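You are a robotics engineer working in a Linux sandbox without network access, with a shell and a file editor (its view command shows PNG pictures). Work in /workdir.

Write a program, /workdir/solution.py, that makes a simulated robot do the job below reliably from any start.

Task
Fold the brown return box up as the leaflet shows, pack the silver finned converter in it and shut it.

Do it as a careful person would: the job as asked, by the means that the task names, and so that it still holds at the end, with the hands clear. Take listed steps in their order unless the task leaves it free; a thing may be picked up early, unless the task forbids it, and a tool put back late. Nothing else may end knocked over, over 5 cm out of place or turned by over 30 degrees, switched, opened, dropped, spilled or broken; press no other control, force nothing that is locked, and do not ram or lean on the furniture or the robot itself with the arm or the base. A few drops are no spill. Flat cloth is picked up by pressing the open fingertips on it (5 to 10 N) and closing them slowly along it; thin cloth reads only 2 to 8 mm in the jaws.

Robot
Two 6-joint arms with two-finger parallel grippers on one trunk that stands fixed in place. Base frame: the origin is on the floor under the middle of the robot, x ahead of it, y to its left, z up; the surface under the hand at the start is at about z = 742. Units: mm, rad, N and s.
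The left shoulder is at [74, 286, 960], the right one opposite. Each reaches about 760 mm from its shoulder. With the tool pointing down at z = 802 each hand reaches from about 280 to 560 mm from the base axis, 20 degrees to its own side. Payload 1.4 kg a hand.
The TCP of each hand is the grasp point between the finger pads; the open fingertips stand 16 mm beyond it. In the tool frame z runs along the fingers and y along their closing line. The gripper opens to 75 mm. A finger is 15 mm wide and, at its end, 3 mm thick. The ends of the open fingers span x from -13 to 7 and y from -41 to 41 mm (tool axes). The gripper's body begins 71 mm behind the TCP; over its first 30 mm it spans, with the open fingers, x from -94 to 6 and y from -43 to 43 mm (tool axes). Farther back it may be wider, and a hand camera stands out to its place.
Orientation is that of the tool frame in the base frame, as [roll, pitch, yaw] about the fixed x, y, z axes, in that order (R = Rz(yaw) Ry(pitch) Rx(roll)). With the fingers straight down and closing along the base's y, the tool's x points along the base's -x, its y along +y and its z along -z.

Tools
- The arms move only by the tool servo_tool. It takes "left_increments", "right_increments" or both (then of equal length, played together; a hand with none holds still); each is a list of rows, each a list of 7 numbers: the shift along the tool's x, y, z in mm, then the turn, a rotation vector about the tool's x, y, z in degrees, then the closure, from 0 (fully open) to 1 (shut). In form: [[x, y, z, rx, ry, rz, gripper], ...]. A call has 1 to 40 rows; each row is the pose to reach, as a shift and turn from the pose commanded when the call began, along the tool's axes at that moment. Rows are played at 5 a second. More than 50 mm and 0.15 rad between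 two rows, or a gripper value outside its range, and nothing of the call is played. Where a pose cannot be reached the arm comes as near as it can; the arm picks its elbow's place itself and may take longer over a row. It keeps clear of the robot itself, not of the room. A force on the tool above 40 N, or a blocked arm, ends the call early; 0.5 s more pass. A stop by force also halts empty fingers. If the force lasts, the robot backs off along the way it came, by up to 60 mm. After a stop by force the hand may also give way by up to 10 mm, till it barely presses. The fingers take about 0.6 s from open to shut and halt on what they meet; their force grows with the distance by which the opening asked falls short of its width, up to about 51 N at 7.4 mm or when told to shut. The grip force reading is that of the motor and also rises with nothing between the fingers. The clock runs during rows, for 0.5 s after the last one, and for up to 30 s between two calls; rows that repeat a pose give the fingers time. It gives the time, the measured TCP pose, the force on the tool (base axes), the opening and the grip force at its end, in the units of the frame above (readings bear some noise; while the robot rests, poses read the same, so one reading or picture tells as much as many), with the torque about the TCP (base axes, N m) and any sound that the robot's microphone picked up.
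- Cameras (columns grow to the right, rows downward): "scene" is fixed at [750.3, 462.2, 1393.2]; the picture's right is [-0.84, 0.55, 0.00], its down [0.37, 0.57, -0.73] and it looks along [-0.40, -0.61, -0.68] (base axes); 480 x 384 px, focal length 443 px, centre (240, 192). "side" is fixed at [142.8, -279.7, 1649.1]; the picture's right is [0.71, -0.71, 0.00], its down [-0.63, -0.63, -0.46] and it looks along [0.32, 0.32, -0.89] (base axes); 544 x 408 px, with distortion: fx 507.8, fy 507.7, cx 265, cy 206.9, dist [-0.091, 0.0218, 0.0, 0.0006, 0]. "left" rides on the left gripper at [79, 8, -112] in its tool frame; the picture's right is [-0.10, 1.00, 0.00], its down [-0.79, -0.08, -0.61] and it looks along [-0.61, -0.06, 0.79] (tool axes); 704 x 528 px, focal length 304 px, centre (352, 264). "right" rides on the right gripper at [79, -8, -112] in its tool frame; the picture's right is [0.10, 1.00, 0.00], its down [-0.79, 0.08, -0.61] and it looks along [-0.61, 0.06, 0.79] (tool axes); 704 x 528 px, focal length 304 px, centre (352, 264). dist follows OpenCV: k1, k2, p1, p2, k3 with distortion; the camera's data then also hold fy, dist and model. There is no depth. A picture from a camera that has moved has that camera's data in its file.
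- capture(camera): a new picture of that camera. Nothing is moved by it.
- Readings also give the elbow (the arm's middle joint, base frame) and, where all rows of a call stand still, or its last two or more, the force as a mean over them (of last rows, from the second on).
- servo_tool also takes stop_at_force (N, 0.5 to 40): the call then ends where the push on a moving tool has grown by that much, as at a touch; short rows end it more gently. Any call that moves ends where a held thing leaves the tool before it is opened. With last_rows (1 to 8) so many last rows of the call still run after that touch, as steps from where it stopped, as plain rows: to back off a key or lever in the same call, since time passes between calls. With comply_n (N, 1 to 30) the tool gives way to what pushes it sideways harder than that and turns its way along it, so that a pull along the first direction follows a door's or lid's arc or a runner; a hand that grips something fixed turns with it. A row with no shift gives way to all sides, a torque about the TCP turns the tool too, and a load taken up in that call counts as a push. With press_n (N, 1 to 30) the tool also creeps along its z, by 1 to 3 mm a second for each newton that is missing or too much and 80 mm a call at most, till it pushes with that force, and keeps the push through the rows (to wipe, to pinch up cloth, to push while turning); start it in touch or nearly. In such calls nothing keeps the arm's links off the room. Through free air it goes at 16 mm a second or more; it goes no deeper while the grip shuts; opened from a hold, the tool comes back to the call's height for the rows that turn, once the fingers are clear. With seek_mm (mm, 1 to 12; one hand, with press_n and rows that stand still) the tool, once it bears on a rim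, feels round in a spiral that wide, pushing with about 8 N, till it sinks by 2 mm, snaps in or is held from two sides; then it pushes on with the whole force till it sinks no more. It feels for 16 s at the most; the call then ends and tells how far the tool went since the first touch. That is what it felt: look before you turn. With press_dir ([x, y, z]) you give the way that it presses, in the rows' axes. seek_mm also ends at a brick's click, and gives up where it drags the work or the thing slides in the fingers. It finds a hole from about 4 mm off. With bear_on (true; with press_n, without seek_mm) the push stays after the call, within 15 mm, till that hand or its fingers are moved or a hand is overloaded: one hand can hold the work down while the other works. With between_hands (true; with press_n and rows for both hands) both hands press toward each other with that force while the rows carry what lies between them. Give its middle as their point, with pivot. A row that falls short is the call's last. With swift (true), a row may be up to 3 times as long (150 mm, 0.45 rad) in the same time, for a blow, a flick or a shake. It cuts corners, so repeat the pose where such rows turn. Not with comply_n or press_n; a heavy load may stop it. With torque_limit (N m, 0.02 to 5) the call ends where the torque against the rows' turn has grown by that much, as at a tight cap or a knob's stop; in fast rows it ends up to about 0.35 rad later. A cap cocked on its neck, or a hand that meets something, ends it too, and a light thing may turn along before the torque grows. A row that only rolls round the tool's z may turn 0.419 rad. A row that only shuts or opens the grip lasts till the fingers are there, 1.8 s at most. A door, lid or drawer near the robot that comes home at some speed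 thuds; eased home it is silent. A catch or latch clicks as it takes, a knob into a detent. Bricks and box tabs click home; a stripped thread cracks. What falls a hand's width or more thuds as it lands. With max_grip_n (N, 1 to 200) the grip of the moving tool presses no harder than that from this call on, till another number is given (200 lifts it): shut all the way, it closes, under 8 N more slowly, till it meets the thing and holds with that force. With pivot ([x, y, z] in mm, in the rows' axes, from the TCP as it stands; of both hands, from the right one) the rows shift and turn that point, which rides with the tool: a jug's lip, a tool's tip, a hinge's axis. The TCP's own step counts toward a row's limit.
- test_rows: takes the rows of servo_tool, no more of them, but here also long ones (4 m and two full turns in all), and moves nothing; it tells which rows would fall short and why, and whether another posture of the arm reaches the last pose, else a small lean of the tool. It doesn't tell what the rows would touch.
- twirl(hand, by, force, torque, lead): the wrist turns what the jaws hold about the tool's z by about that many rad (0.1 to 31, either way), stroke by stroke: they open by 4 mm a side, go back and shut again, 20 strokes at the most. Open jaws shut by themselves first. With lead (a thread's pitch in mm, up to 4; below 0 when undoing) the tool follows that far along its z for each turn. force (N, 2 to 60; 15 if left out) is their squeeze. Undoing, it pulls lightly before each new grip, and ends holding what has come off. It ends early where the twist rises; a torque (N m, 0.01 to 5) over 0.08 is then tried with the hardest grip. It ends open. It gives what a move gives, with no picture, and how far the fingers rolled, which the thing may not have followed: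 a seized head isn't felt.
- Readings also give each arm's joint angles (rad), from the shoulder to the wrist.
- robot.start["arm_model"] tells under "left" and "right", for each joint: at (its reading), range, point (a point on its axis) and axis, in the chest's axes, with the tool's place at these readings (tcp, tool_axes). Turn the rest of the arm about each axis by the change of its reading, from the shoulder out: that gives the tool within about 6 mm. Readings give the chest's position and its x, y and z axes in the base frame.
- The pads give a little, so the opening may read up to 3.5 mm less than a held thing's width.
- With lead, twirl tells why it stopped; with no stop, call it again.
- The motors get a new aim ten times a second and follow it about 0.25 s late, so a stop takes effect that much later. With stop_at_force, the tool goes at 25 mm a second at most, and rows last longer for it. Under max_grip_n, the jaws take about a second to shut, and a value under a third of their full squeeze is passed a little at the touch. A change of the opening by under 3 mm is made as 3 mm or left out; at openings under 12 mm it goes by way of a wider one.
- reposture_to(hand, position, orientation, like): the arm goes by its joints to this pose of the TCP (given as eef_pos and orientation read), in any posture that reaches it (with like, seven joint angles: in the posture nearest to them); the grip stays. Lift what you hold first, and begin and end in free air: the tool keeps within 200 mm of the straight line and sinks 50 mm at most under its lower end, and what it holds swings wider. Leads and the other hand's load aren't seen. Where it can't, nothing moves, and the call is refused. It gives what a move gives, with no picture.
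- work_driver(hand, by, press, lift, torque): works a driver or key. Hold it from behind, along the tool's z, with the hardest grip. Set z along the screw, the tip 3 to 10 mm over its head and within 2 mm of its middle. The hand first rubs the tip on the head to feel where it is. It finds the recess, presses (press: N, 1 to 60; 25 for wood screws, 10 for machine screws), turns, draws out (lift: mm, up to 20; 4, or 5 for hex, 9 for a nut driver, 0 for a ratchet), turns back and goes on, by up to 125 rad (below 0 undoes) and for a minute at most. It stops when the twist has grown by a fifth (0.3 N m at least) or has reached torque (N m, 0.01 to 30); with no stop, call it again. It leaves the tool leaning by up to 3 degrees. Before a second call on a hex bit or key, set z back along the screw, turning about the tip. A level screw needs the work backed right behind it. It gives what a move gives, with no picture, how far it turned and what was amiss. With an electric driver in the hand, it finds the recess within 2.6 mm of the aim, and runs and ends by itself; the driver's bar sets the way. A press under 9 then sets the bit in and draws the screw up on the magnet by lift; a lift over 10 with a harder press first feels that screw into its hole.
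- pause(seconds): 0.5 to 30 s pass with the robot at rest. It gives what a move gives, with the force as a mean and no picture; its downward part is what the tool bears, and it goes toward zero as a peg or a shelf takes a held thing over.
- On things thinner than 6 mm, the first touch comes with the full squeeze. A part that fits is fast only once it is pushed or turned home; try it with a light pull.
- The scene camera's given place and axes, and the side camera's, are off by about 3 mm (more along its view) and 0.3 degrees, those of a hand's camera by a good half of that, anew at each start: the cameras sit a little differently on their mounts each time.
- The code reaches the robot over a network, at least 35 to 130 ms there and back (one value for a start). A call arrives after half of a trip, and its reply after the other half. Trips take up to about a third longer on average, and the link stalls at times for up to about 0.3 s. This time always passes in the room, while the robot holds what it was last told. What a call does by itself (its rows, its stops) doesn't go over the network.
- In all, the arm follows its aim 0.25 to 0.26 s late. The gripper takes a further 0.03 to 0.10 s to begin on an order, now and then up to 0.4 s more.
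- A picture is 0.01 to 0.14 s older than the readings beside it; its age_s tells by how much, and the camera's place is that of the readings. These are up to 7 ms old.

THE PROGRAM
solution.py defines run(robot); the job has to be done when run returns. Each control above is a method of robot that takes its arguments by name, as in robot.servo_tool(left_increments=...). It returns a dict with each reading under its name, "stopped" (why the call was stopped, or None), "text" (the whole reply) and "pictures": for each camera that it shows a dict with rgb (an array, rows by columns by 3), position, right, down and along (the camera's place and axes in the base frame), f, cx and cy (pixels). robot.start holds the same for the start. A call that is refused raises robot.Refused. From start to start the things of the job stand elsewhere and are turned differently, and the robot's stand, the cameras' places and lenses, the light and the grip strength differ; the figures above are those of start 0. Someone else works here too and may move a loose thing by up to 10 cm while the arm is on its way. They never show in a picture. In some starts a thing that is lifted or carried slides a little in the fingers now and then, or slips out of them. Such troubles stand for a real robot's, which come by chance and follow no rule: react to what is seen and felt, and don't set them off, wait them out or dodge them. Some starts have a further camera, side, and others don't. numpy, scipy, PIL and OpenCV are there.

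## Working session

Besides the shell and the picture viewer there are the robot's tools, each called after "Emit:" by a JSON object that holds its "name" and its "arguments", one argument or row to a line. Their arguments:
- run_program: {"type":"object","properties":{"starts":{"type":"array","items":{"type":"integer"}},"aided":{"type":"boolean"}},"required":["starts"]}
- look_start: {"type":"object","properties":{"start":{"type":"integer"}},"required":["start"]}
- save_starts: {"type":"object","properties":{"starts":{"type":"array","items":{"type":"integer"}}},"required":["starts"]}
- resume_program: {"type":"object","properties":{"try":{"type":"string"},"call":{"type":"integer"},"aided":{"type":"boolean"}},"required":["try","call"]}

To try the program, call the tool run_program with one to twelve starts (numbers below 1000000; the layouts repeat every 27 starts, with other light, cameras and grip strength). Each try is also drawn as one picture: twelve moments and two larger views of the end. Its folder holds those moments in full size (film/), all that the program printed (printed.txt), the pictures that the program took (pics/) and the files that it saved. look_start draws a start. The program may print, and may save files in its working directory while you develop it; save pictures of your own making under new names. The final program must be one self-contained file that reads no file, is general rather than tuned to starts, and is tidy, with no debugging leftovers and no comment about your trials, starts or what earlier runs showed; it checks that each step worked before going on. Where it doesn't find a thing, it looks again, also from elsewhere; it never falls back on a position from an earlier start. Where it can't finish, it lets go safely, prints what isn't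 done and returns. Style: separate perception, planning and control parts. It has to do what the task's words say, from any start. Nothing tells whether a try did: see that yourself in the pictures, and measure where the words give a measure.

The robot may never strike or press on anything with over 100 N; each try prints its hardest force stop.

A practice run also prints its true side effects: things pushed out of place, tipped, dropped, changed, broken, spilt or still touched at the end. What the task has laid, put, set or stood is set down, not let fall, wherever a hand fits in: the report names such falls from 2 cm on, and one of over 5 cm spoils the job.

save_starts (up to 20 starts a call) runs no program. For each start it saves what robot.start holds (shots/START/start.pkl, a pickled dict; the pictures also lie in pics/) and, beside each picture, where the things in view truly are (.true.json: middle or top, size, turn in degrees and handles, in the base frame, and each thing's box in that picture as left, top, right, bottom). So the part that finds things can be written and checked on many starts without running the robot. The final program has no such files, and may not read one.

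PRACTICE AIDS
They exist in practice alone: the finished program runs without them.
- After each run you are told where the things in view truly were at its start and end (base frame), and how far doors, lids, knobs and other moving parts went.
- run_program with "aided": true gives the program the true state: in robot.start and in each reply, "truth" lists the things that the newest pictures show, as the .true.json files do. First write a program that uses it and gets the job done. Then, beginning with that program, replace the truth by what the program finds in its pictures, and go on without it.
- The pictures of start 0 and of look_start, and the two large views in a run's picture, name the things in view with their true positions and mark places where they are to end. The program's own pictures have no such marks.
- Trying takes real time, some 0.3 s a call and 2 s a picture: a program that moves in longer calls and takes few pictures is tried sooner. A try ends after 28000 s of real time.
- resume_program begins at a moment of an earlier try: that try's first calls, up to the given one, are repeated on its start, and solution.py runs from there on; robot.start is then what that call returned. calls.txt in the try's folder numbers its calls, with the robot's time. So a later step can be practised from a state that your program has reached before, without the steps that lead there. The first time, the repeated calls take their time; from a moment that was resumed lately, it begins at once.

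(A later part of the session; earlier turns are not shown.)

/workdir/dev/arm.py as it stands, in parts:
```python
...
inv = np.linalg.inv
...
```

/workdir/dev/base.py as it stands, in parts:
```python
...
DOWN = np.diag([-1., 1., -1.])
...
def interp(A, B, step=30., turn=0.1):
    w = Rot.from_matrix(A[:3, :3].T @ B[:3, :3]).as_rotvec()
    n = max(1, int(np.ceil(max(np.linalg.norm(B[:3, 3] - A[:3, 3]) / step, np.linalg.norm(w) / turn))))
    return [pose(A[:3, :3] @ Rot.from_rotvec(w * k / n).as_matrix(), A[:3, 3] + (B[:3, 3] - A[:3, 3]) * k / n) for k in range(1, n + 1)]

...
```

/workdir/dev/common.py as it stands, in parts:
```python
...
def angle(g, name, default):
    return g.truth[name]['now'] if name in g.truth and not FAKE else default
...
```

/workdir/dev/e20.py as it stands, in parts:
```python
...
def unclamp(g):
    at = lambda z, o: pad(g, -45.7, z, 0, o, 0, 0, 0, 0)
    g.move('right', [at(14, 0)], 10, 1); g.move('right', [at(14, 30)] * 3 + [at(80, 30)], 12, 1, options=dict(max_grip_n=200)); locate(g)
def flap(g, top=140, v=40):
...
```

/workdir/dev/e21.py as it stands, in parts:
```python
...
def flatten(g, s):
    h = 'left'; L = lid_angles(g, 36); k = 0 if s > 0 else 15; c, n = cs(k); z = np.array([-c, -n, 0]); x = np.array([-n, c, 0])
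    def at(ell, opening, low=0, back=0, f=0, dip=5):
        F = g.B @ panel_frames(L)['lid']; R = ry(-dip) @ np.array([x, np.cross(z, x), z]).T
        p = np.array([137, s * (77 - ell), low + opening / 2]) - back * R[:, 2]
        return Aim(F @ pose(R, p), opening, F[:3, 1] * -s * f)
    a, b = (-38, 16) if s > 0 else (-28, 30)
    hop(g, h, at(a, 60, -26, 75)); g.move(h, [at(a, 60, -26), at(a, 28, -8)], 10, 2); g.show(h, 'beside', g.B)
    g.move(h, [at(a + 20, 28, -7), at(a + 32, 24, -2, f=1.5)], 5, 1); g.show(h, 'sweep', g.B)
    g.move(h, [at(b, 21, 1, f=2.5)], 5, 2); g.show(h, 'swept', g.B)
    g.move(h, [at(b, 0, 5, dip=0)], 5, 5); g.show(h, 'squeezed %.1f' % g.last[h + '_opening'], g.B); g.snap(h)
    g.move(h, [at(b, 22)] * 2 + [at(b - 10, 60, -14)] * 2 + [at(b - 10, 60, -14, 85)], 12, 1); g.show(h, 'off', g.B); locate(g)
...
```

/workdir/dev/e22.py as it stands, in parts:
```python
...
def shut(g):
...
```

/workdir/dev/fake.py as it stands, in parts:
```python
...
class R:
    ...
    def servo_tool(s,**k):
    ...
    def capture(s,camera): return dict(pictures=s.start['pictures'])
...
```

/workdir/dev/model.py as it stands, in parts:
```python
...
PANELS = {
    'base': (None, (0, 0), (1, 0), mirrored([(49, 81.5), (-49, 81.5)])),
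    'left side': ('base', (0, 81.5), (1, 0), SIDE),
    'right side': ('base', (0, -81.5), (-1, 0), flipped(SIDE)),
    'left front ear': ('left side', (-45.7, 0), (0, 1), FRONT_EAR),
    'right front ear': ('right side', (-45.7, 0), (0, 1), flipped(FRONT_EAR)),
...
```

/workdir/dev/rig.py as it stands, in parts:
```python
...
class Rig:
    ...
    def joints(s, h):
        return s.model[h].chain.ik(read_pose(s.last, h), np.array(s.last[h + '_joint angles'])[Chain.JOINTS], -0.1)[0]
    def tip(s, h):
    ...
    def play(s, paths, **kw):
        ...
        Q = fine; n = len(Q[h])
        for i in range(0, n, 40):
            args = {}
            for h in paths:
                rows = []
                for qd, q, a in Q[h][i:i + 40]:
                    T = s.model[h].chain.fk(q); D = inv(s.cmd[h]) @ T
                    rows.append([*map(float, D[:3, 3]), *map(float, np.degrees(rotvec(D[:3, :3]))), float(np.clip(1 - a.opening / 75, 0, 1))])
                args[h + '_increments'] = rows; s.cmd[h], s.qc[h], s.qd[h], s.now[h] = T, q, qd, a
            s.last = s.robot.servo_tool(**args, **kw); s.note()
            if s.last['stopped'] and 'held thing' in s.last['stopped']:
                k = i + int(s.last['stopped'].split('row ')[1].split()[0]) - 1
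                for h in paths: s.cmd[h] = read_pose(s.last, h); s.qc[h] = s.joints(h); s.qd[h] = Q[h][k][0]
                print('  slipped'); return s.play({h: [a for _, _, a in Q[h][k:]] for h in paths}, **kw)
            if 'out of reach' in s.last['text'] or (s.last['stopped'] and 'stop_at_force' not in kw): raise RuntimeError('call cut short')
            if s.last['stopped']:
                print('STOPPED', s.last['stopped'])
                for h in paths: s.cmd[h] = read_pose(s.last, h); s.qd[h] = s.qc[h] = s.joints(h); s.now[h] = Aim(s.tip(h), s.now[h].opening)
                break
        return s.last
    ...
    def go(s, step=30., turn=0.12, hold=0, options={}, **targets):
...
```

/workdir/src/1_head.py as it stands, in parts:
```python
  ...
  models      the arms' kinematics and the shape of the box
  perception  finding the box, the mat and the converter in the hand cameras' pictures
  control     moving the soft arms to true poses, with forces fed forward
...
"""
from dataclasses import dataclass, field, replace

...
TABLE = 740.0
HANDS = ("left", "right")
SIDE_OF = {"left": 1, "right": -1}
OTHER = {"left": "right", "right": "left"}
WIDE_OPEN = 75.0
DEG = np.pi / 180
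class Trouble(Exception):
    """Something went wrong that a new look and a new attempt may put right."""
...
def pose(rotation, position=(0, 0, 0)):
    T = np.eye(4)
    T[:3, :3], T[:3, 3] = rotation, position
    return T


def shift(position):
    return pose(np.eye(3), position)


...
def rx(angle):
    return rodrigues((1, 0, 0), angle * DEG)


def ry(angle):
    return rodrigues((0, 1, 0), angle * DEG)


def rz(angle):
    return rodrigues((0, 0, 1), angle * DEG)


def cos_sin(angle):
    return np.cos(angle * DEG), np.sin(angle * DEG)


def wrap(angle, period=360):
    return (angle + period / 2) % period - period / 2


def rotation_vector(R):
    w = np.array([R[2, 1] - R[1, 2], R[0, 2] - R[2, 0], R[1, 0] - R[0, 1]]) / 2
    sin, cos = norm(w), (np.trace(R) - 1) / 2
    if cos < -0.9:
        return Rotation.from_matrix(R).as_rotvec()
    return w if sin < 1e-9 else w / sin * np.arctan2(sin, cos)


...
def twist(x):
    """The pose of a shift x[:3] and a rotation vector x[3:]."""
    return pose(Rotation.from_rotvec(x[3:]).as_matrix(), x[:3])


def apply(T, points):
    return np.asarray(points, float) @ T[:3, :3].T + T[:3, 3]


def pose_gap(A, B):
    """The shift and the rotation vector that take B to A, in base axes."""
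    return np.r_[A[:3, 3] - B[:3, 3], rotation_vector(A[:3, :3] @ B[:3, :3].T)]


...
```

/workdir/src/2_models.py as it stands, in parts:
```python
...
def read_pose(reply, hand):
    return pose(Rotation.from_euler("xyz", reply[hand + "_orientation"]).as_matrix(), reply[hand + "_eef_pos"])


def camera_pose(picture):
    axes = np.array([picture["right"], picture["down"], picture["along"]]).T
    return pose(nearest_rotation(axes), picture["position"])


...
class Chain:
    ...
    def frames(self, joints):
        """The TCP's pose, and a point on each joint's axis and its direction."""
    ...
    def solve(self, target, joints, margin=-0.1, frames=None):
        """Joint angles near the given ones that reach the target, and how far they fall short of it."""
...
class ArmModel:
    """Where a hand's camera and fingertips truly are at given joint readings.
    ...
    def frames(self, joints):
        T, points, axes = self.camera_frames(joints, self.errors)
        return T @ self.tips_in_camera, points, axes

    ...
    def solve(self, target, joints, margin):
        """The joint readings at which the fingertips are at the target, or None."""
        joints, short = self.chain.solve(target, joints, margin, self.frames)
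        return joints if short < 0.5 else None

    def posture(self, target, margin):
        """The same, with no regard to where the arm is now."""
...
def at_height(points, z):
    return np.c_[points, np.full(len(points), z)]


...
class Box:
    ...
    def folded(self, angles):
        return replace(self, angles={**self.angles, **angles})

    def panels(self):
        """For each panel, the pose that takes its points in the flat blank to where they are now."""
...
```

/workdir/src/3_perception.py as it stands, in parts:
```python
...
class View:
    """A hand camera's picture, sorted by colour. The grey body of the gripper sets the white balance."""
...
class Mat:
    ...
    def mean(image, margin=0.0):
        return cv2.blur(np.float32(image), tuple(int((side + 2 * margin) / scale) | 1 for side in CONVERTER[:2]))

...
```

View /workdir/v/m1.png

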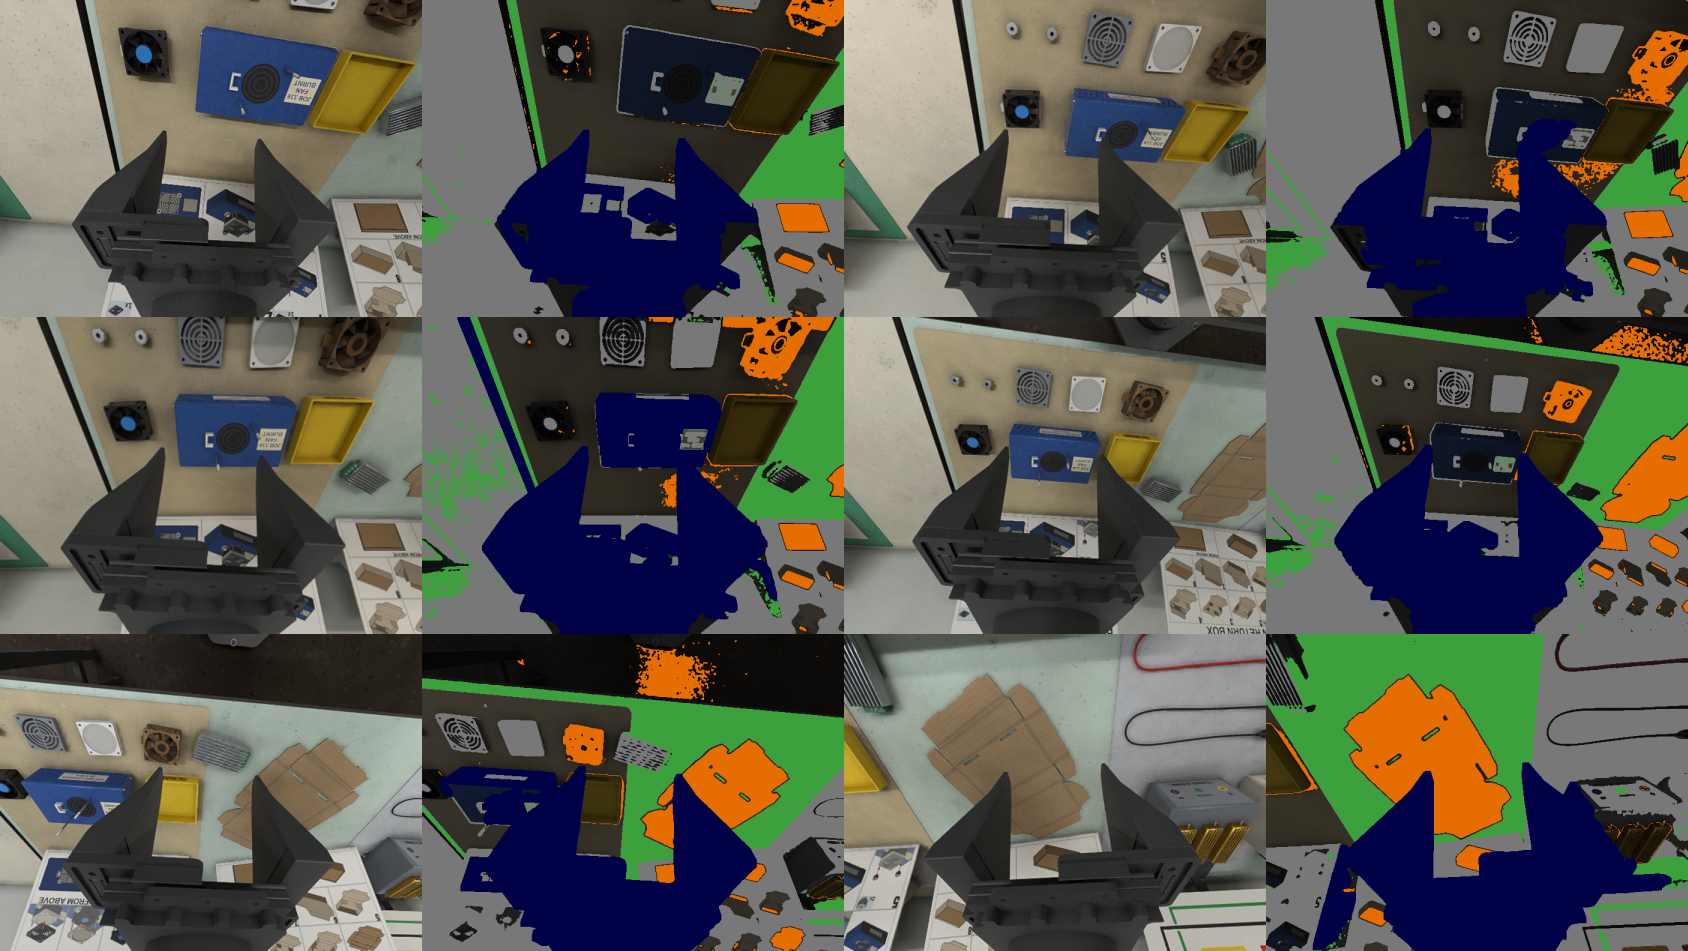

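```bash
cd /workdir/src && cat > 4_control.py <<'E'
# -------------------------------------------------------------------------------------- control

JOINT_STIFFNESS = np.array([80, 80, 80, 10, 10, 10.0])
LINK_FLEX = 0.06
FULL_GRIP = 200


@dataclass(frozen=True)
class Aim:
    """The fingertips' true pose and opening, and the force that their point `contact` is to put on the work."""

    pose: np.ndarray
    opening: float
    force: np.ndarray = field(default_factory=lambda: np.zeros(3))
    contact: np.ndarray = field(default_factory=lambda: np.zeros(3))

    @property
    def point(self):
        return apply(self.pose, self.contact)

    def moved(self, offset):
        return replace(self, pose=shift(offset) @ self.pose)

    def eased(self, share=0.0):
        return replace(self, force=share * self.force)

    def pushing(self, force):
        return replace(self, force=np.array(force, float))

    def opened(self, opening):
        return replace(self, opening=opening)

    def raised(self, height):
        return self.eased().moved((0, 0, height))

    def drawn_back(self, distance):
        return self.eased().moved(-distance * self.pose[:3, 2])


@dataclass(frozen=True)
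class Stroke:
    """Aims to go through in rows of at most `step` mm and `turn` rad, and rows of rest after the last.

    With `within`, the hand is brought that near to each aim, in so many `tries`, before it goes on."""

    aims: list
    step: float = 30
    rest: int = 1
    turn: float = 0.12
    grip: float = None
    within: float = None
    tries: int = 3


def between(a, b, step, turn):
    gap = pose_gap(b.pose, a.pose)
    count = max(1, int(np.ceil(max(norm(gap[:3]) / step, norm(gap[3:]) / turn))))
    return [Aim(pose(twist(t * gap)[:3, :3] @ a.pose[:3, :3], a.pose[:3, 3] + t * gap[:3]),
                a.opening + t * (b.opening - a.opening), a.force + t * (b.force - a.force), b.contact)
            for t in np.arange(1, count + 1) / count]


class Arm:
    """One arm: its readings, its aim, and the joint command that lies beyond the aim by what the force needs."""

    def __init__(self, start, hand):
        self.hand, self.model = hand, ArmModel(start, hand)
        self.read(start)
        self.aim = Aim(np.eye(4), self.opening)
        self.settle()

    def read(self, reply):
        self.reading, self.opening = read_pose(reply, self.hand), reply[self.hand + "_opening"]
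        self.joints = self.model.chain.solve(self.reading, np.array(reply[self.hand + "_joint angles"])[MOVING_JOINTS])[0]

    def settle(self):
        """Take the measured pose as the commanded one, as the robot does when it stops a call."""
        self.command, self.commanded, self.planned = self.reading, self.joints, self.joints
        self.aim, self.bias = Aim(self.tips(), self.aim.opening), np.zeros(3)

    def tips(self):
        return self.model.tips(self.joints - LINK_FLEX * (self.commanded - self.joints))

    def shortfall(self, aim):
        return aim.point - apply(self.tips(), aim.contact)

    def path(self, stroke):
        aims = [replace(self.aim, pose=self.model.tips(self.planned))]
        for aim in stroke.aims:
            aims += between(aims[-1], aim, stroke.step, stroke.turn)
        return aims[1:] + aims[-1:] * stroke.rest

    def swing(self, aim, lift):
        """A path to the aim that is straight in the joints, arched upward by `lift`."""
        goal = self.model.posture(aim.pose, 0.03)
        if goal is None:
            raise Trouble(f"the {self.hand} hand cannot reach there")
        change = goal - self.planned
        return [Aim(shift((0, 0, lift * np.sqrt(4 * t * (1 - t)))) @ self.model.tips(self.planned + t * change),
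                    self.aim.opening + t * (aim.opening - self.aim.opening))
                for t in np.linspace(0, 1, int(np.abs(change).max() / 0.1) + 3)[1:]] + [aim]

    def rows(self, path):
        """For each row of the path: its aim, the joints that reach the aim, and the joints to command."""
        chain, planned, before, rows = self.model.chain, self.planned, self.commanded, []
        for aim in path:
            planned = self.model.solve(aim.pose, planned, 0.01)
            if planned is None:
                raise Trouble(f"the {self.hand} hand cannot reach there")
            _, points, axes = chain.frames(planned)
            torque = np.cross(axes, aim.point - points) @ aim.force / 1000
            commanded = np.clip(planned + (1 + LINK_FLEX) * torque / JOINT_STIFFNESS, chain.low + 0.005, chain.high - 0.005)
            gap = pose_gap(chain.tcp(commanded), chain.tcp(before))
            parts = int(max(norm(gap[:3]) / 42, norm(gap[3:]) / 0.13)) + 1
            rows += [(aim, planned, before + (commanded - before) * (k + 1) / parts) for k in range(parts)]
            before = commanded
        return rows

    def increments(self, rows):
        gaps = [(inv(self.command) @ self.model.chain.tcp(commanded), aim.opening) for aim, _, commanded in rows]
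        return [np.r_[T[:3, 3], rotation_vector(T[:3, :3]) / DEG, np.clip(1 - opening / WIDE_OPEN, 0, 1)].tolist() for T, opening in gaps]

    def reached(self, row):
        self.aim, self.planned, self.commanded = row
        self.command = self.model.chain.tcp(self.commanded)


class Slipped(Trouble):
    """What the fingers held has left them."""

    def __init__(self, rest_of_path):
        super().__init__("what the fingers held slipped out")
        self.rest_of_path = rest_of_path


class Rig:
    """Both arms and their cameras."""

    def __init__(self, robot):
        self.robot = robot
        self.arms = {hand: Arm(robot.start, hand) for hand in HANDS}
        self.clicks = 0
        self.adrift = set()

    def read(self, reply):
        for arm in self.arms.values():
            arm.read(reply)
        self.clicks += sum(line.count("click") for line in reply["text"].splitlines() if line.startswith("heard"))

    def play(self, hand, path, grip=None):
        arm = self.arms[hand]
        rows = arm.rows(path)
        options = {} if grip is None else {"max_grip_n": grip}
        for first in range(0, len(rows), 40):
            batch = rows[first:first + 40]
            try:
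                reply = self.robot.servo_tool(**{hand + "_increments": arm.increments(batch)}, **options)
            except self.robot.Refused as refusal:
                raise Trouble(f"the robot refused a move: {refusal}")
            arm.reached(batch[-1])
            self.read(reply)
            if reply["stopped"]:
                for each in self.arms.values():
                    each.settle()
                row = re.search(r"row (\d+).*held thing", reply["stopped"])
                if row:
                    raise Slipped([aim for aim, _, _ in rows[first + int(row[1]) - 1:]])
                raise Trouble(reply["stopped"])
            if "out of reach" in reply["text"]:
                arm.settle()
                self.adrift.add(hand)
                raise Trouble(f"the {hand} hand was kept from its path")

    def play_through(self, hand, path, grip=None):
        """Play the path to its end. Card that gives way in the fingers halts both arms, so both take up their aims again."""
        other = self.arms[OTHER[hand]]
        for _ in range(5):
            held = other.aim
            try:
                return self.play(hand, path, grip)
            except Slipped as slip:
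                path = slip.rest_of_path
                if held.force.any():
                    self.play(other.hand, other.path(Stroke([held.eased(0.5), held])))
        raise Trouble("the card keeps slipping in the fingers")

    def run(self, hand, *strokes):
        arm = self.arms[hand]
        for stroke in strokes:
            if stroke.within is None:
                arm.bias = np.zeros(3)
                self.play_through(hand, arm.path(stroke), stroke.grip)
            else:
                for aim in stroke.aims:
                    self.insist(arm, aim, stroke)

    def insist(self, arm, aim, stroke):
        """What the hand falls short by is added to its command, and kept for the next aim."""
        for _ in range(stroke.tries):
            self.play_through(arm.hand, arm.path(Stroke([aim.moved(arm.bias)], 4, 0, 0.07)))
            shortfall = arm.shortfall(aim)
            if norm(shortfall) < stroke.within:
                return
            arm.bias = arm.bias + 0.8 * shortfall
            arm.bias *= min(1, 35 / norm(arm.bias))

    def hop(self, hand, aim, lift=0):
        """Go to the aim through free air."""
        self.arms[hand].bias = np.zeros(3)
        self.play_through(hand, self.arms[hand].swing(aim, lift))

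    def regain(self, hand):
        """Give a hand in free air a known command again."""
        arm = self.arms[hand]
        try:
            target = arm.reading
            reply = self.robot.reposture_to(hand=hand, position=target[:3, 3].tolist(),
                                            orientation=Rotation.from_matrix(target[:3, :3]).as_euler("xyz").tolist(),
                                            like=np.insert(arm.joints, 2, 0).tolist())
        except self.robot.Refused:
            return
        arm.settle()
        self.read(reply)
        self.adrift.discard(hand)

    def view(self, hand):
        picture = self.robot.capture(camera=hand)["pictures"][hand]
        model = self.arms[hand].model
        joints = model.chain.solve(camera_pose(picture) @ inv(model.mount), self.arms[hand].joints)[0]
        return View(picture, hand, joints, model.camera(joints))


E
sed -i 's/^from dataclasses import/import re\nfrom dataclasses import/' 1_head.py
cat > 5_planning.py <<'E'
# ------------------------------------------------------------------------------------- planning

WORK_CENTRE = np.array([380.0, 80.0, 0.0])
SHELF_FRONT, SHELF_TOP = 165, 850
HAND_CORNERS = np.array([(x, s * y, z) for s in (1, -1) for x, y, z in
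                         [(0, 42, 0), (-94, 50, -66), (-94, 50, -107), (102, 25, -108), (102, 25, -150), (-44, 31, -200)]])


@dataclass(frozen=True)
class Sites:
    """Places on the bench that both hands reach, each turned so that the creases to be folded suit the wrists."""

    sides: np.ndarray
    front: np.ndarray
    wings: np.ndarray
    packing: np.ndarray
    parking: np.ndarray


def choose_sites(strip):
    lengthwise = np.clip(92, strip.right + 180, strip.left - 140)
    crosswise = np.clip(50, strip.right + 155, strip.left - 190)
    x = 385 - 0.2 * max(crosswise - 60, 0)
    places = [(362, lengthwise, 0), (x, crosswise, 90), (x + 25, crosswise, 110), (x + 5, crosswise, 82),
              (min(strip.back - 62, 555), strip.right + 38, 0)]
    return Sites(*np.array(places, float))


def facing(azimuth, tilt):
    """Fingers pointing down and, by the tilt, toward the azimuth, with the camera behind them."""
    return rz(azimuth) @ ry(-tilt) @ DOWN


def spot(frame, point, rotation, opening, force=(0, 0, 0), finger=0, x=0):
    """An aim in a frame's axes, for the pad of one finger (1 or -1) or for the middle between them."""
    contact = np.array([x, finger * opening / 2, 0.0])
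    return Aim(frame @ pose(rotation, point - rotation @ contact), opening, frame[:3, :3] @ force, contact)


def lengthwise(box, u, v, z, tilt, opening=0, force=(0, 0), finger=0, skew=0):
    """An aim with the jaws closing along u and the fingers tilted toward +u; the force is along u and z."""
    rotation = rz(skew) @ ry(-tilt) @ rz(-90) @ DOWN
    return spot(box.frame, (u, v, z), rotation, opening, (force[0], 0, force[1]), finger)


def reachable(model, poses, margin=0.06):
    """How many of the poses, from the first on, the hand can go through."""
    joints = model.posture(poses[0], margin)
    for count, T in enumerate(poses):
        joints = None if joints is None else model.solve(T, joints, margin)
        if joints is None:
            return count
    return len(poses)


def clear_of_shelf(T, margin=20):
    corners = apply(T, HAND_CORNERS)
    return ((corners[:, 0] > SHELF_FRONT + margin) | (corners[:, 2] > SHELF_TOP + margin)).all()


def perch(hand, place, out=165, height=165, opening=0):
    """Where a hand waits beside a place, with its camera looking at it."""
    side = SIDE_OF[hand]
    position = (np.clip(place[0] - 10, 300, 420), place[1] + side * out, TABLE + height)
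    return Aim(pose(rx(-side * 20) @ DOWN, position), opening)


def calibration_aims(model, hand, box, count=20):
    """Views of the blank from postures as unlike as may be, in an order that keeps the moves short."""
    random, middle = np.random.default_rng(0), (box.place + WORK_CENTRE) / 2
    outline, found = apply(box.frame, at_height(EDGE_POINTS[::8], 0)), []
    for _ in range(6000):
        x, y, z, heading, tilt, lean, roll = random.uniform((-70, -100, 85, -50, -10, -25, -100), (70, 100, 170, 50, 55, 25, 100))
        T = pose(rz(heading - SIDE_OF[hand] * 50) @ ry(-tilt) @ rx(lean) @ rz(roll) @ DOWN, (middle[0] + x, middle[1] + y, TABLE + z))
        offsets = apply(T, HAND_CORNERS) - (*box.place[:2], TABLE)
        safe = (offsets[:, 2] > np.where(np.abs(offsets[:, 1]) > 170, 150, 80)).all() and offsets[:, 0].max() < 170
        local = apply(inv(T @ inv(FINGERTIPS) @ model.mount), outline)
        sideways, down = (local[:, :2] / np.maximum(local[:, 2:], 1)).T
        in_view = (np.abs(sideways) < 1.05) & (down > -0.78) & ((down < -0.2) | ((down < 0.2) & (np.abs(sideways) > 0.62)))
        if safe and in_view.mean() > 0.55 and clear_of_shelf(T, 45) and len(found) < 6 * count:
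            joints = model.posture(T, 0.12)
            if joints is not None:
                found.append((joints * (2, 2, 2, 1, 1, 0.6), Aim(T, WIDE_OPEN)))
    chosen = found[:1]
    while len(chosen) < min(count, len(found)):
        chosen.append(max(found, key=lambda view: min(norm(view[0] - other[0]) for other in chosen)))
    return [aim for _, aim in sorted(chosen, key=lambda view: view[0][5])]


def drag_strokes(models, box, goal):
    """The hand that slides the flat blank under its fingertips to the goal, and its strokes."""
    goal = box.at((*goal[:2], box.place[2] + np.clip(wrap(goal[2] - box.place[2]), -45, 45)))
    for u in (0, -30, 30):
        for hand in sorted(HANDS, key=lambda h: -SIDE_OF[h] * box.place[1]):
            heading = np.clip(-SIDE_OF[hand] * 60 + box.place[2], -80, 80) - box.place[2]
            start, end = (spot(b.frame, (u, 0, 3), facing(heading, 0), 70, (0, 0, -15)) for b in (box, goal))
            poses = [start.raised(70).pose, start.pose, end.pose]
            if reachable(models[hand], poses, 0.12) == 3 and all(map(clear_of_shelf, poses)):
                way = end.point - start.point
                pull = 6.3 * way / max(norm(way), 5)
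                slide = [start.pushing(start.force + pull / 2), start.pushing(start.force + pull), end.pushing(end.force + pull)]
                return hand, press_strokes(start) + [Stroke(slide, 5, 2, 0.04), Stroke([end], 5, 2), lift_stroke(end)]
    raise Trouble("the blank is out of reach")


def press_strokes(aim):
    return [Stroke([aim.raised(67), aim.raised(11)]), Stroke([aim.eased(), aim.eased(0.5), aim], 5)]


def lift_stroke(aim, height=70):
    return Stroke([aim.eased(0.5), aim.eased(), aim.raised(height)], 20, 0)


def hold_on_base(box, hand):
    side = SIDE_OF[hand]
    return spot(box.frame, (0, side * 42, 3), facing(-side * 82, 33), 45, (0, 0, -22), x=7)


def hold_on_lid(box, hand):
    side = SIDE_OF[hand]
    return spot(box.frame, (150, side * 72, 3), facing(-side * 70, 33), 40, (0, 0, -15), x=7)


def hold_between_ears(box, hand):
    return lengthwise(box, 34, 12, 5, -44, force=(0, -27))


def hold_on_front_wall(box, hand, force=24):
    return lengthwise(box, -35, -10, 40, 70, force=(0, -force))


def side_strokes(box, hand, firmness):
    """A finger pad prises the side's edge off the bench by friction, goes under it and sweeps it over."""
    side, width, effort = SIDE_OF[hand], 38, 3.5
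    crease, upright = box.frame @ pose(rz(side * 90), (0, side * 81.5, 0)), rz(-side * 90) @ DOWN

    def pad(out, z, force=(0, 0), tilt=4):
        return spot(crease, (out, 0, z), ry(tilt) @ upright, 30, (force[0], 0, force[1]), side)

    def prised(angle, push):
        c, s = cos_sin(angle)
        lift = min(angle / 14, 1.3) * effort
        return pad((width - 2) * c, width * s, (-push * c - lift * s, -push * s + lift * c + 1.5))

    def swept(angle, load=1.0):
        (c, s), (cd, sd) = cos_sin(angle), cos_sin(max(angle, 60))
        lift = effort * load
        push = lift / np.tan(np.clip(angle + 30, 16, 90) * DEG)
        z = max(1.5 + width * s - 1.5 * c - 8 * sd, 0.5)
        return pad(width * c + 1.5 * s - 8 * cd, z, (-push * c - lift * s, -push * s + lift * c), 30)

    return [
        Stroke([pad(48, 70), pad(47, 14)]),
        Stroke([pad(45, 1, (0, -3))], 5),
        Stroke([pad(38, 0, (-2, -3)), pad(37, 0, (-0.4 * firmness, -3)), pad(36, 0, (-0.7 * firmness, -4)), pad(35, 0, (-firmness, -4))], 3),
        Stroke([prised(angle, 0.86 * firmness) for angle in range(0, 37, 3)], 5),
        Stroke([prised(36, 0.4 * firmness), pad(36, 19), pad(48, 16)], 6, 0),
        Stroke([pad(47, 3, tilt=30), pad(42, 1, (0, -2), 30)], 6),
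        Stroke([swept(12, 0.4)] + [swept(angle) for angle in (*range(12, 48, 4), *range(48, 149, 10))], 10, 2),
        Stroke([swept(125, 0), swept(100, 0), pad(10, 43, tilt=30), pad(18, 75, tilt=30)], 12, 0),
    ]


def astride(box, name, angles, point, fingers, camera):
    """The pose of fingertips on both faces of a panel, at a point and along directions of the flat blank."""
    fingers, camera = np.array(fingers, float), np.array(camera, float)
    rotation = np.array([camera, np.cross(fingers, camera), fingers]).T
    return box.folded(angles).panels()[name] @ pose(rotation, (*point, CARD / 2))


def spring_back(angle):
    """Where a crease comes to rest after it has been folded to that angle."""
    return 0.6 * np.sign(angle) * max(abs(angle) - 13, 0)


@dataclass(frozen=True)
class Pinch:
    """Strokes that take a panel by its faces, turn it to `angle` and let it go."""

    take: list
    turn: list
    let_go: list
    angle: float


def plan_pinch(model, grasp, position, now, goal, flips=(1, -1), least_skew=0, opening=36):
    """The pinch that gets farthest toward the goal; grasp(angle, flip) is the fingertips' pose on the panel.

    The open jaws may come onto the panel askew; they turn it as they shut."""
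    step, options = 5 * np.sign(goal - now), []
    for flip in flips:
        for skew in range(least_skew // 5, 11):
            angles = np.r_[np.arange(now + skew * step, goal, step), goal]
            first = Aim(pose(grasp(angles[0], flip)[:3, :3], position), opening)
            count = reachable(model, [first.drawn_back(52).pose] + [grasp(a, flip) for a in angles]) - 1
            if count > 0:
                options.append((round(angles[count - 1] * step), -skew, flip, angles[:count], first))
                break
    if not options:
        raise Trouble("a panel is out of reach")
    _, _, flip, angles, first = max(options, key=lambda option: option[:3])
    rest = spring_back(angles[-1])
    held = [Aim(grasp(a, flip), 0) for a in angles]
    back = [Aim(grasp(a, flip), 0) for a in np.r_[np.arange(angles[-1], rest, -1.4 * step), rest]]
    loose = back[-1].opened(20)
    return Pinch([Stroke([first.drawn_back(52), first.drawn_back(2)], 15), Stroke([held[0].opened(14), held[0]], 8, 2)],
                 [Stroke(held, 8, 2)], [Stroke(back + [loose] * 3 + [loose.drawn_back(55).opened(24)], 12, 0)], angles[-1])


def ear_pinch(model, box, name, goal, wall_angle, lean=0):
    wall, side, end = PANELS[name][0], SIDE_OF[name.split()[0]], 1 if "back" in name else -1
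    c, s = cos_sin(lean)

    def grasp(angle, flip, wall_angle=wall_angle):
        point = (end * (79 + lean / 4.5), side * (98.5 + lean / 4.5))
        return astride(box, name, {wall: wall_angle, name: angle}, point, (end * s, -side * c, 0), (-end * flip * c, -flip * side * s, 0))

    now = box.angles[name]
    return plan_pinch(model, grasp, grasp(now, 1, box.angles[wall])[:3, 3], now, goal)


def wing_pinch(model, box, name):
    side, (c, s) = SIDE_OF[name.split()[0]], cos_sin(25)

    def grasp(angle, flip):
        return astride(box, name, {name: angle}, (144, side * 100), (-c, -side * s, 0), (flip * s, -flip * side * c, 0))

    now = box.angles[name]
    return plan_pinch(model, grasp, grasp(now, 1)[:3, 3], now, 160, (1,), 35 if side > 0 and now < 20 else 0, 44)


def flap_pinch(model, box):
    """The lid is lowered as the flap comes up, which spares the wrist."""
    raised = box.angles["back wall"]

    def grasp(angle, flip):
        angles = {"back wall": np.interp(angle, (0, 40, 100), (raised, raised - 2, 8)), "flap": angle}
        return astride(box, "flap", angles, (188, 40), (-1, 0, 0), (0, flip, 0))

    now = box.angles["flap"]
    return plan_pinch(model, grasp, astride(box, "flap", {}, (188, 40), (-1, 0, 0), (0, 1, 0))[:3, 3], now, 140, (1,))


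def wing_squeeze_strokes(box, name):
    """Open jaws astride the lid sweep the wing down onto it and squeeze the crease; the last stroke lets go."""
    side, lid = SIDE_OF[name.split()[0]], box.panels()["lid"]
    skew, outside, over = (0, -38, 16) if side > 0 else (15, -28, 30)

    def jaws(inward, opening, low=0, back=0, push=0, dip=5):
        rotation = ry(-dip) @ rz(skew) @ np.array([[0, 0, -1], [1, 0, 0], [0, -1, 0]])
        position = np.array([137, side * (77 - inward), low + opening / 2]) - back * rotation[:, 2]
        return Aim(lid @ pose(rotation, position), opening, -side * push * lid[:3, 1])

    return [
        Stroke([jaws(outside, 60, -26, 75), jaws(outside, 60, -26), jaws(outside, 28, -8)], 10, 2),
        Stroke([jaws(outside + 20, 28, -7), jaws(outside + 32, 24, -2, push=1.5)], 5),
        Stroke([jaws(over, 21, 1, push=2.5)], 5, 2),
        Stroke([jaws(over, 0, 5, dip=0)], 5, 5),
        Stroke([jaws(over, 22)] * 2 + [jaws(over - 10, 60, -14)] * 2 + [jaws(over - 10, 60, -14, 85)], 12),
    ]


def carry_by_side(models, box, goal):
    """The hand and the pinch on a side wall that slide the box farthest toward the goal, and where it gets to."""
    way = np.r_[goal[:2] - box.place[:2], wrap(goal[2] - box.place[2])]
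    count = int(max(norm(way[:2]) / 25, abs(way[2]) / 10)) + 1
    boxes, options = [box.at(box.place + way * k / count) for k in range(count + 1)], []
    for hand in HANDS:
        for wall, side in (("left side", 1), ("right side", -1)):
            for flip in (1, -1):
                def grasp(b, angle=78, up=0):
                    return astride(b, wall, {wall: angle}, (0, side * (99.5 + up)), (0, -side, 0), (-flip, 0, 0))

                first = Aim(pose(grasp(box)[:3, :3], grasp(box, box.angles[wall] + 3)[:3, 3]), 36)
                poses = [first.drawn_back(55).pose] + [grasp(b, up=2) for b in boxes]
                reached = min(reachable(models[hand], poses), sum(np.cumprod([clear_of_shelf(T) for T in poses]))) - 1
                if box.angles[wall] > 45 and reached > 1:
                    loose = Aim(grasp(boxes[reached - 1], 75), 20)
                    take = [Stroke([first.drawn_back(55), first.drawn_back(2)]), Stroke([Aim(grasp(box, 76), 14), Aim(grasp(box), 0)], 8, 2)]
                    slide = [Stroke([Aim(T, 0) for T in poses[1:reached + 1]], 10, 2, 0.08)]
                    let_go = [Stroke([loose] * 3 + [loose.drawn_back(55).opened(24)], 12, 0)]
                    options.append(((reached, hand, side, flip), Pinch(take, slide, let_go, 78), boxes[reached - 1]))
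    if not options:
        raise Trouble("the box's sides are out of reach")
    rank, pinch, end = max(options, key=lambda option: option[0])
    return rank[1], pinch, end


FRONT_LINE = 12


def inner_wall_frame(wall, top, inner):
    return Box(np.zeros(3)).folded({"front wall": wall, "wall top": top, "inner wall": inner}).panels()["inner wall"] - shift((0, 0, TABLE)) + np.eye(4)


def front_lift_strokes(box, firmness):
    """A finger pad prises the three front panels off the bench by friction on their edge and lifts them."""
    def pad(u, z, force=(0, 0)):
        return lengthwise(box, u, FRONT_LINE, z, 6, 40, force, -1)

    def lifted(t):
        inner = min(12, 0.3 * t)
        u, _, z = apply(inner_wall_frame(0.4 * t, 0.6 * t - inner, inner), (-129, 0, 0))
        return pad(u + 2, z, (np.interp(z, (15, 50), (firmness, 5)), np.interp(z, (0, 10, 30), (1, 2, 1.5))))

    return [
        Stroke([pad(-139, 70), pad(-138, 14)]),
        Stroke([pad(-136, 1, (0, -3))], 5),
        Stroke([pad(-129, 0, (2, -3)), pad(-128, 0, (0.4 * firmness, -3)), pad(-127, 0, (0.7 * firmness, -4)), pad(-127, 0, (firmness, -4))], 3),
        Stroke([lifted(t) for t in range(0, 25, 2)], 5),
        Stroke([lifted(t) for t in range(26, 61, 3)], 5),
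        Stroke([pad(-95, 54, (3.5, 1)), pad(-60, 62, (3, 0))], 5),
        Stroke([pad(-95, 52), pad(-125, 52), pad(-155, 50), pad(-160, 100)], 8, 0),
    ]


def behind_inner_wall(box, wall, bend, tilt, opening, force, radius):
    """The nearer finger's back on the inner wall, which is bent by `bend` from the front wall."""
    top = np.interp(bend, (0, 20, 70, 150, 180), (0, 10, 58, 72, 90))
    frame = inner_wall_frame(wall, top, bend - top)
    u, _, z = apply(frame, (-94 - radius, 0, 0)) - np.interp(wall + bend, (120, 200), (3, 0)) * (ry(-tilt) @ (1, 0, 0))
    return lengthwise(box, u, FRONT_LINE, z, tilt, opening, force * frame[(0, 2), 2], 1)


def front_bend_strokes(box):
    """Stand the front wall against the ears and crease its top, then let it spring back."""
    def finger(u, z, force=(0, 0)):
        return lengthwise(box, u, FRONT_LINE, z, 32, 34, force, 1)

    def under(radius, angle, force=(0, 0)):
        c, s = cos_sin(angle)
        return finger(-49 - radius * c, max(radius * s, 4), force)

    def behind(*values):
        return behind_inner_wall(box, *values, 25)

    wall = min(box.angles["front wall"], 50)
    bends = ((15, 32, 34, 4), (35, 32, 36, 5.5), (55, 32, 38, 6), (72, 30, 39, 7), (85, 30, 39, 8))
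    return [
        Stroke([finger(-155, 90), under(108, wall - 12), under(91, wall - 14), under(76, wall - 8),
                under(68, wall + 1, (2, 1)), under(66, max(wall + 5, 47), (2.5, 1))], 8),
        Stroke([behind(angle, 10, 32, 34, 2.6) for angle in range(62, 87, 6)], 6),
        Stroke([behind(92, *bend) for bend in bends], within=2, tries=2),
        Stroke([behind(90, 60, 32, 40, 2), behind(75, 45, 32, 40, 0), finger(-60, 68), finger(-100, 66), finger(-110, 100)], 8),
    ]


def front_roll_strokes(box):
    """Roll the inner wall over the ears, then draw it to the front wall between the jaws."""
    def behind(*values):
        return behind_inner_wall(box, *values, 28)

    def jaws(u, z, opening, up):
        return lengthwise(box, u, FRONT_LINE, z, 0, opening, (0, up), -1)

    rising = [behind(wall, bend, 32, 42, force) for wall, bend, force in ((40, 40, 0), (46, 44, 0), (58, 52, 1), (70, 60, 2))]
    rolls = ((80, 68, 32, 42, 3), (85, 76, 32, 42, 4), (87, 90, 28, 42, 7), (88, 104, 20, 40, 8), (88, 120, 10, 36, 8))
    return [
        Stroke([rising[0].moved(box.frame[:3, :3] @ (-20, 0, 40))] + rising, 6),
        Stroke([behind(*roll) for roll in rolls], within=2, tries=2),
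        Stroke([jaws(-51.5, 8, 29, -5)], 4),
        Stroke([jaws(-51, 7, 20, -2), jaws(-51, 9, 14, 1)], 1),
    ]


def on_front_wall(box, z, opening, up=0, v=0):
    """Jaws astride the doubled front wall."""
    return lengthwise(box, -45.7, v, z, 0, opening, (0, up))


def tab_strokes(box, grip):
    """Take the doubled wall high up with a light grip and push the inner wall's tabs down into their slots."""
    def jaws(z, opening, up):
        return on_front_wall(box, z, opening, up, FRONT_LINE)

    push = min(grip, 28)
    return [Stroke([jaws(8, 15, 3), jaws(19, 15, 3)], 3, grip=FULL_GRIP), Stroke([jaws(18, 0, 0)], 2, 5, grip=grip),
            Stroke([jaws(17, 0, -grip / 2), jaws(14, 0, -push), jaws(6, 0, -push)], 2, 2)]


def pitched(box, aim, angle):
    """The aim of the hand on the front wall that tips the box up on that wall's foot."""
    foot = box.frame @ shift((-50.5, 0, 0))
    return Aim(foot @ pose(ry(-angle)) @ inv(foot) @ aim.pose, aim.opening)


def lid_raise_strokes(box):
    """Shut fingers go under the lid while the box is tipped, and then swing the back wall up with it."""
    def under(radius, angle, force=0):
        c, s = cos_sin(angle)
        return lengthwise(box, 49 + radius * c, 0, 1.5 + radius * s, -np.interp(angle, (20, 70), (56, 45)), 0, (-force * s, force * c))

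    reach = [Stroke([lengthwise(box, 235, 0, 90, -56), lengthwise(box, 232, 0, 18, -56)]),
             Stroke([under(135, 6), under(132, 14, 1), under(130, 20, 1)], 8)]
    swing = [Stroke([under(np.interp(angle, (20, 60), (130, 115)), angle, 1.4) for angle in range(25, 81, 5)], 10),
             Stroke([under(115, angle, 1.6) for angle in (85, 90, 95, 100)], 10, 2),
             Stroke([under(115, angle) for angle in range(90, 29, -10)] + [lengthwise(box, 215, 0, 60, -50), lengthwise(box, 215, 0, 150, -45)], 15)]
    return reach, swing


def on_lid(box, wall, lid, force, radius=56, tilt=45):
    """Shut fingers on the lid's outer face."""
    frame = inv(box.frame) @ box.folded({"back wall": wall, "lid": lid}).panels()["lid"]
    u, _, z = apply(frame, (87 + radius, 0, -2))
    return lengthwise(box, u, 10, z, -tilt, 0, force * frame[(0, 2), 2], skew=np.interp(wall + lid, (40, 100), (25, 10)))


def lid_over_strokes(box):
    """Stand the back wall up and bring the lid half way over, so that its wings enter the box."""
    return [
        Stroke([lengthwise(box, u, 10, z, -56, skew=25) for u, z in ((195, 85), (185, 20), (155, 18))], 12),
        Stroke([on_lid(box, wall, 0, 1.5, np.interp(wall, (20, 70), (68, 58)), np.interp(wall, (20, 70), (56, 45))) for wall in range(15, 91, 5)], 10),
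        Stroke([on_lid(box, 90, lid, np.interp(lid, (0, 12), (1.8, 3))) for lid in range(0, 46, 5)], 6),
    ]


def tuck_strokes(box):
    """Strokes for each hand in turn: the left lowers the lid while the right guides the flap behind the front wall."""
    def tip(u, z, tilt, force=0):
        return lengthwise(box, u, 0, z, tilt, 0, (force, 0))

    flush = lengthwise(box, -31, -10, 41, 72, force=(0, -8))
    return [
        ("right", Stroke([tip(-45, 55, 68), tip(-80, 55, 50), tip(-80, 52, 15)], 10)),
        ("left", Stroke([on_lid(box, 90, lid, 3) for lid in (55, 63)], within=1.5)),
        ("right", Stroke([tip(-62, 49, 15)], within=2, tries=2)),
        ("right", Stroke([tip(-48, 46, 15, 1.5), tip(-36, 44, 22, 3)], within=1.5)),
        ("left", Stroke([on_lid(box, 90, lid, 3.5) for lid in (70, 77)], within=1.5)),
        ("right", Stroke([tip(-60, 60, 30), tip(-100, 90, 35)], 8)),
        ("right", Stroke([flush.raised(34), flush.raised(17)])),
        ("right", Stroke([flush.eased(), flush.eased(0.6), flush], 4, 2)),
        ("left", Stroke([on_lid(box, 90, 90, 0).raised(height) for height in (18, 70)], 5)),
        ("right", Stroke([flush.eased(), flush.raised(14), flush.raised(50)], 3)),
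    ]


def converter_route(start, goal, floor, crossing):
    """Frames of the converter on its way: `crossing` above the bench by way of the open strip, and down onto the floor."""
    yaw = goal[2]
    low = [(*start, 0), (*start, 10)] + [(*place, 10) for place in crossing] + [(*goal[:2], yaw, 10)]
    return low


E
```

```text
(no output)
```

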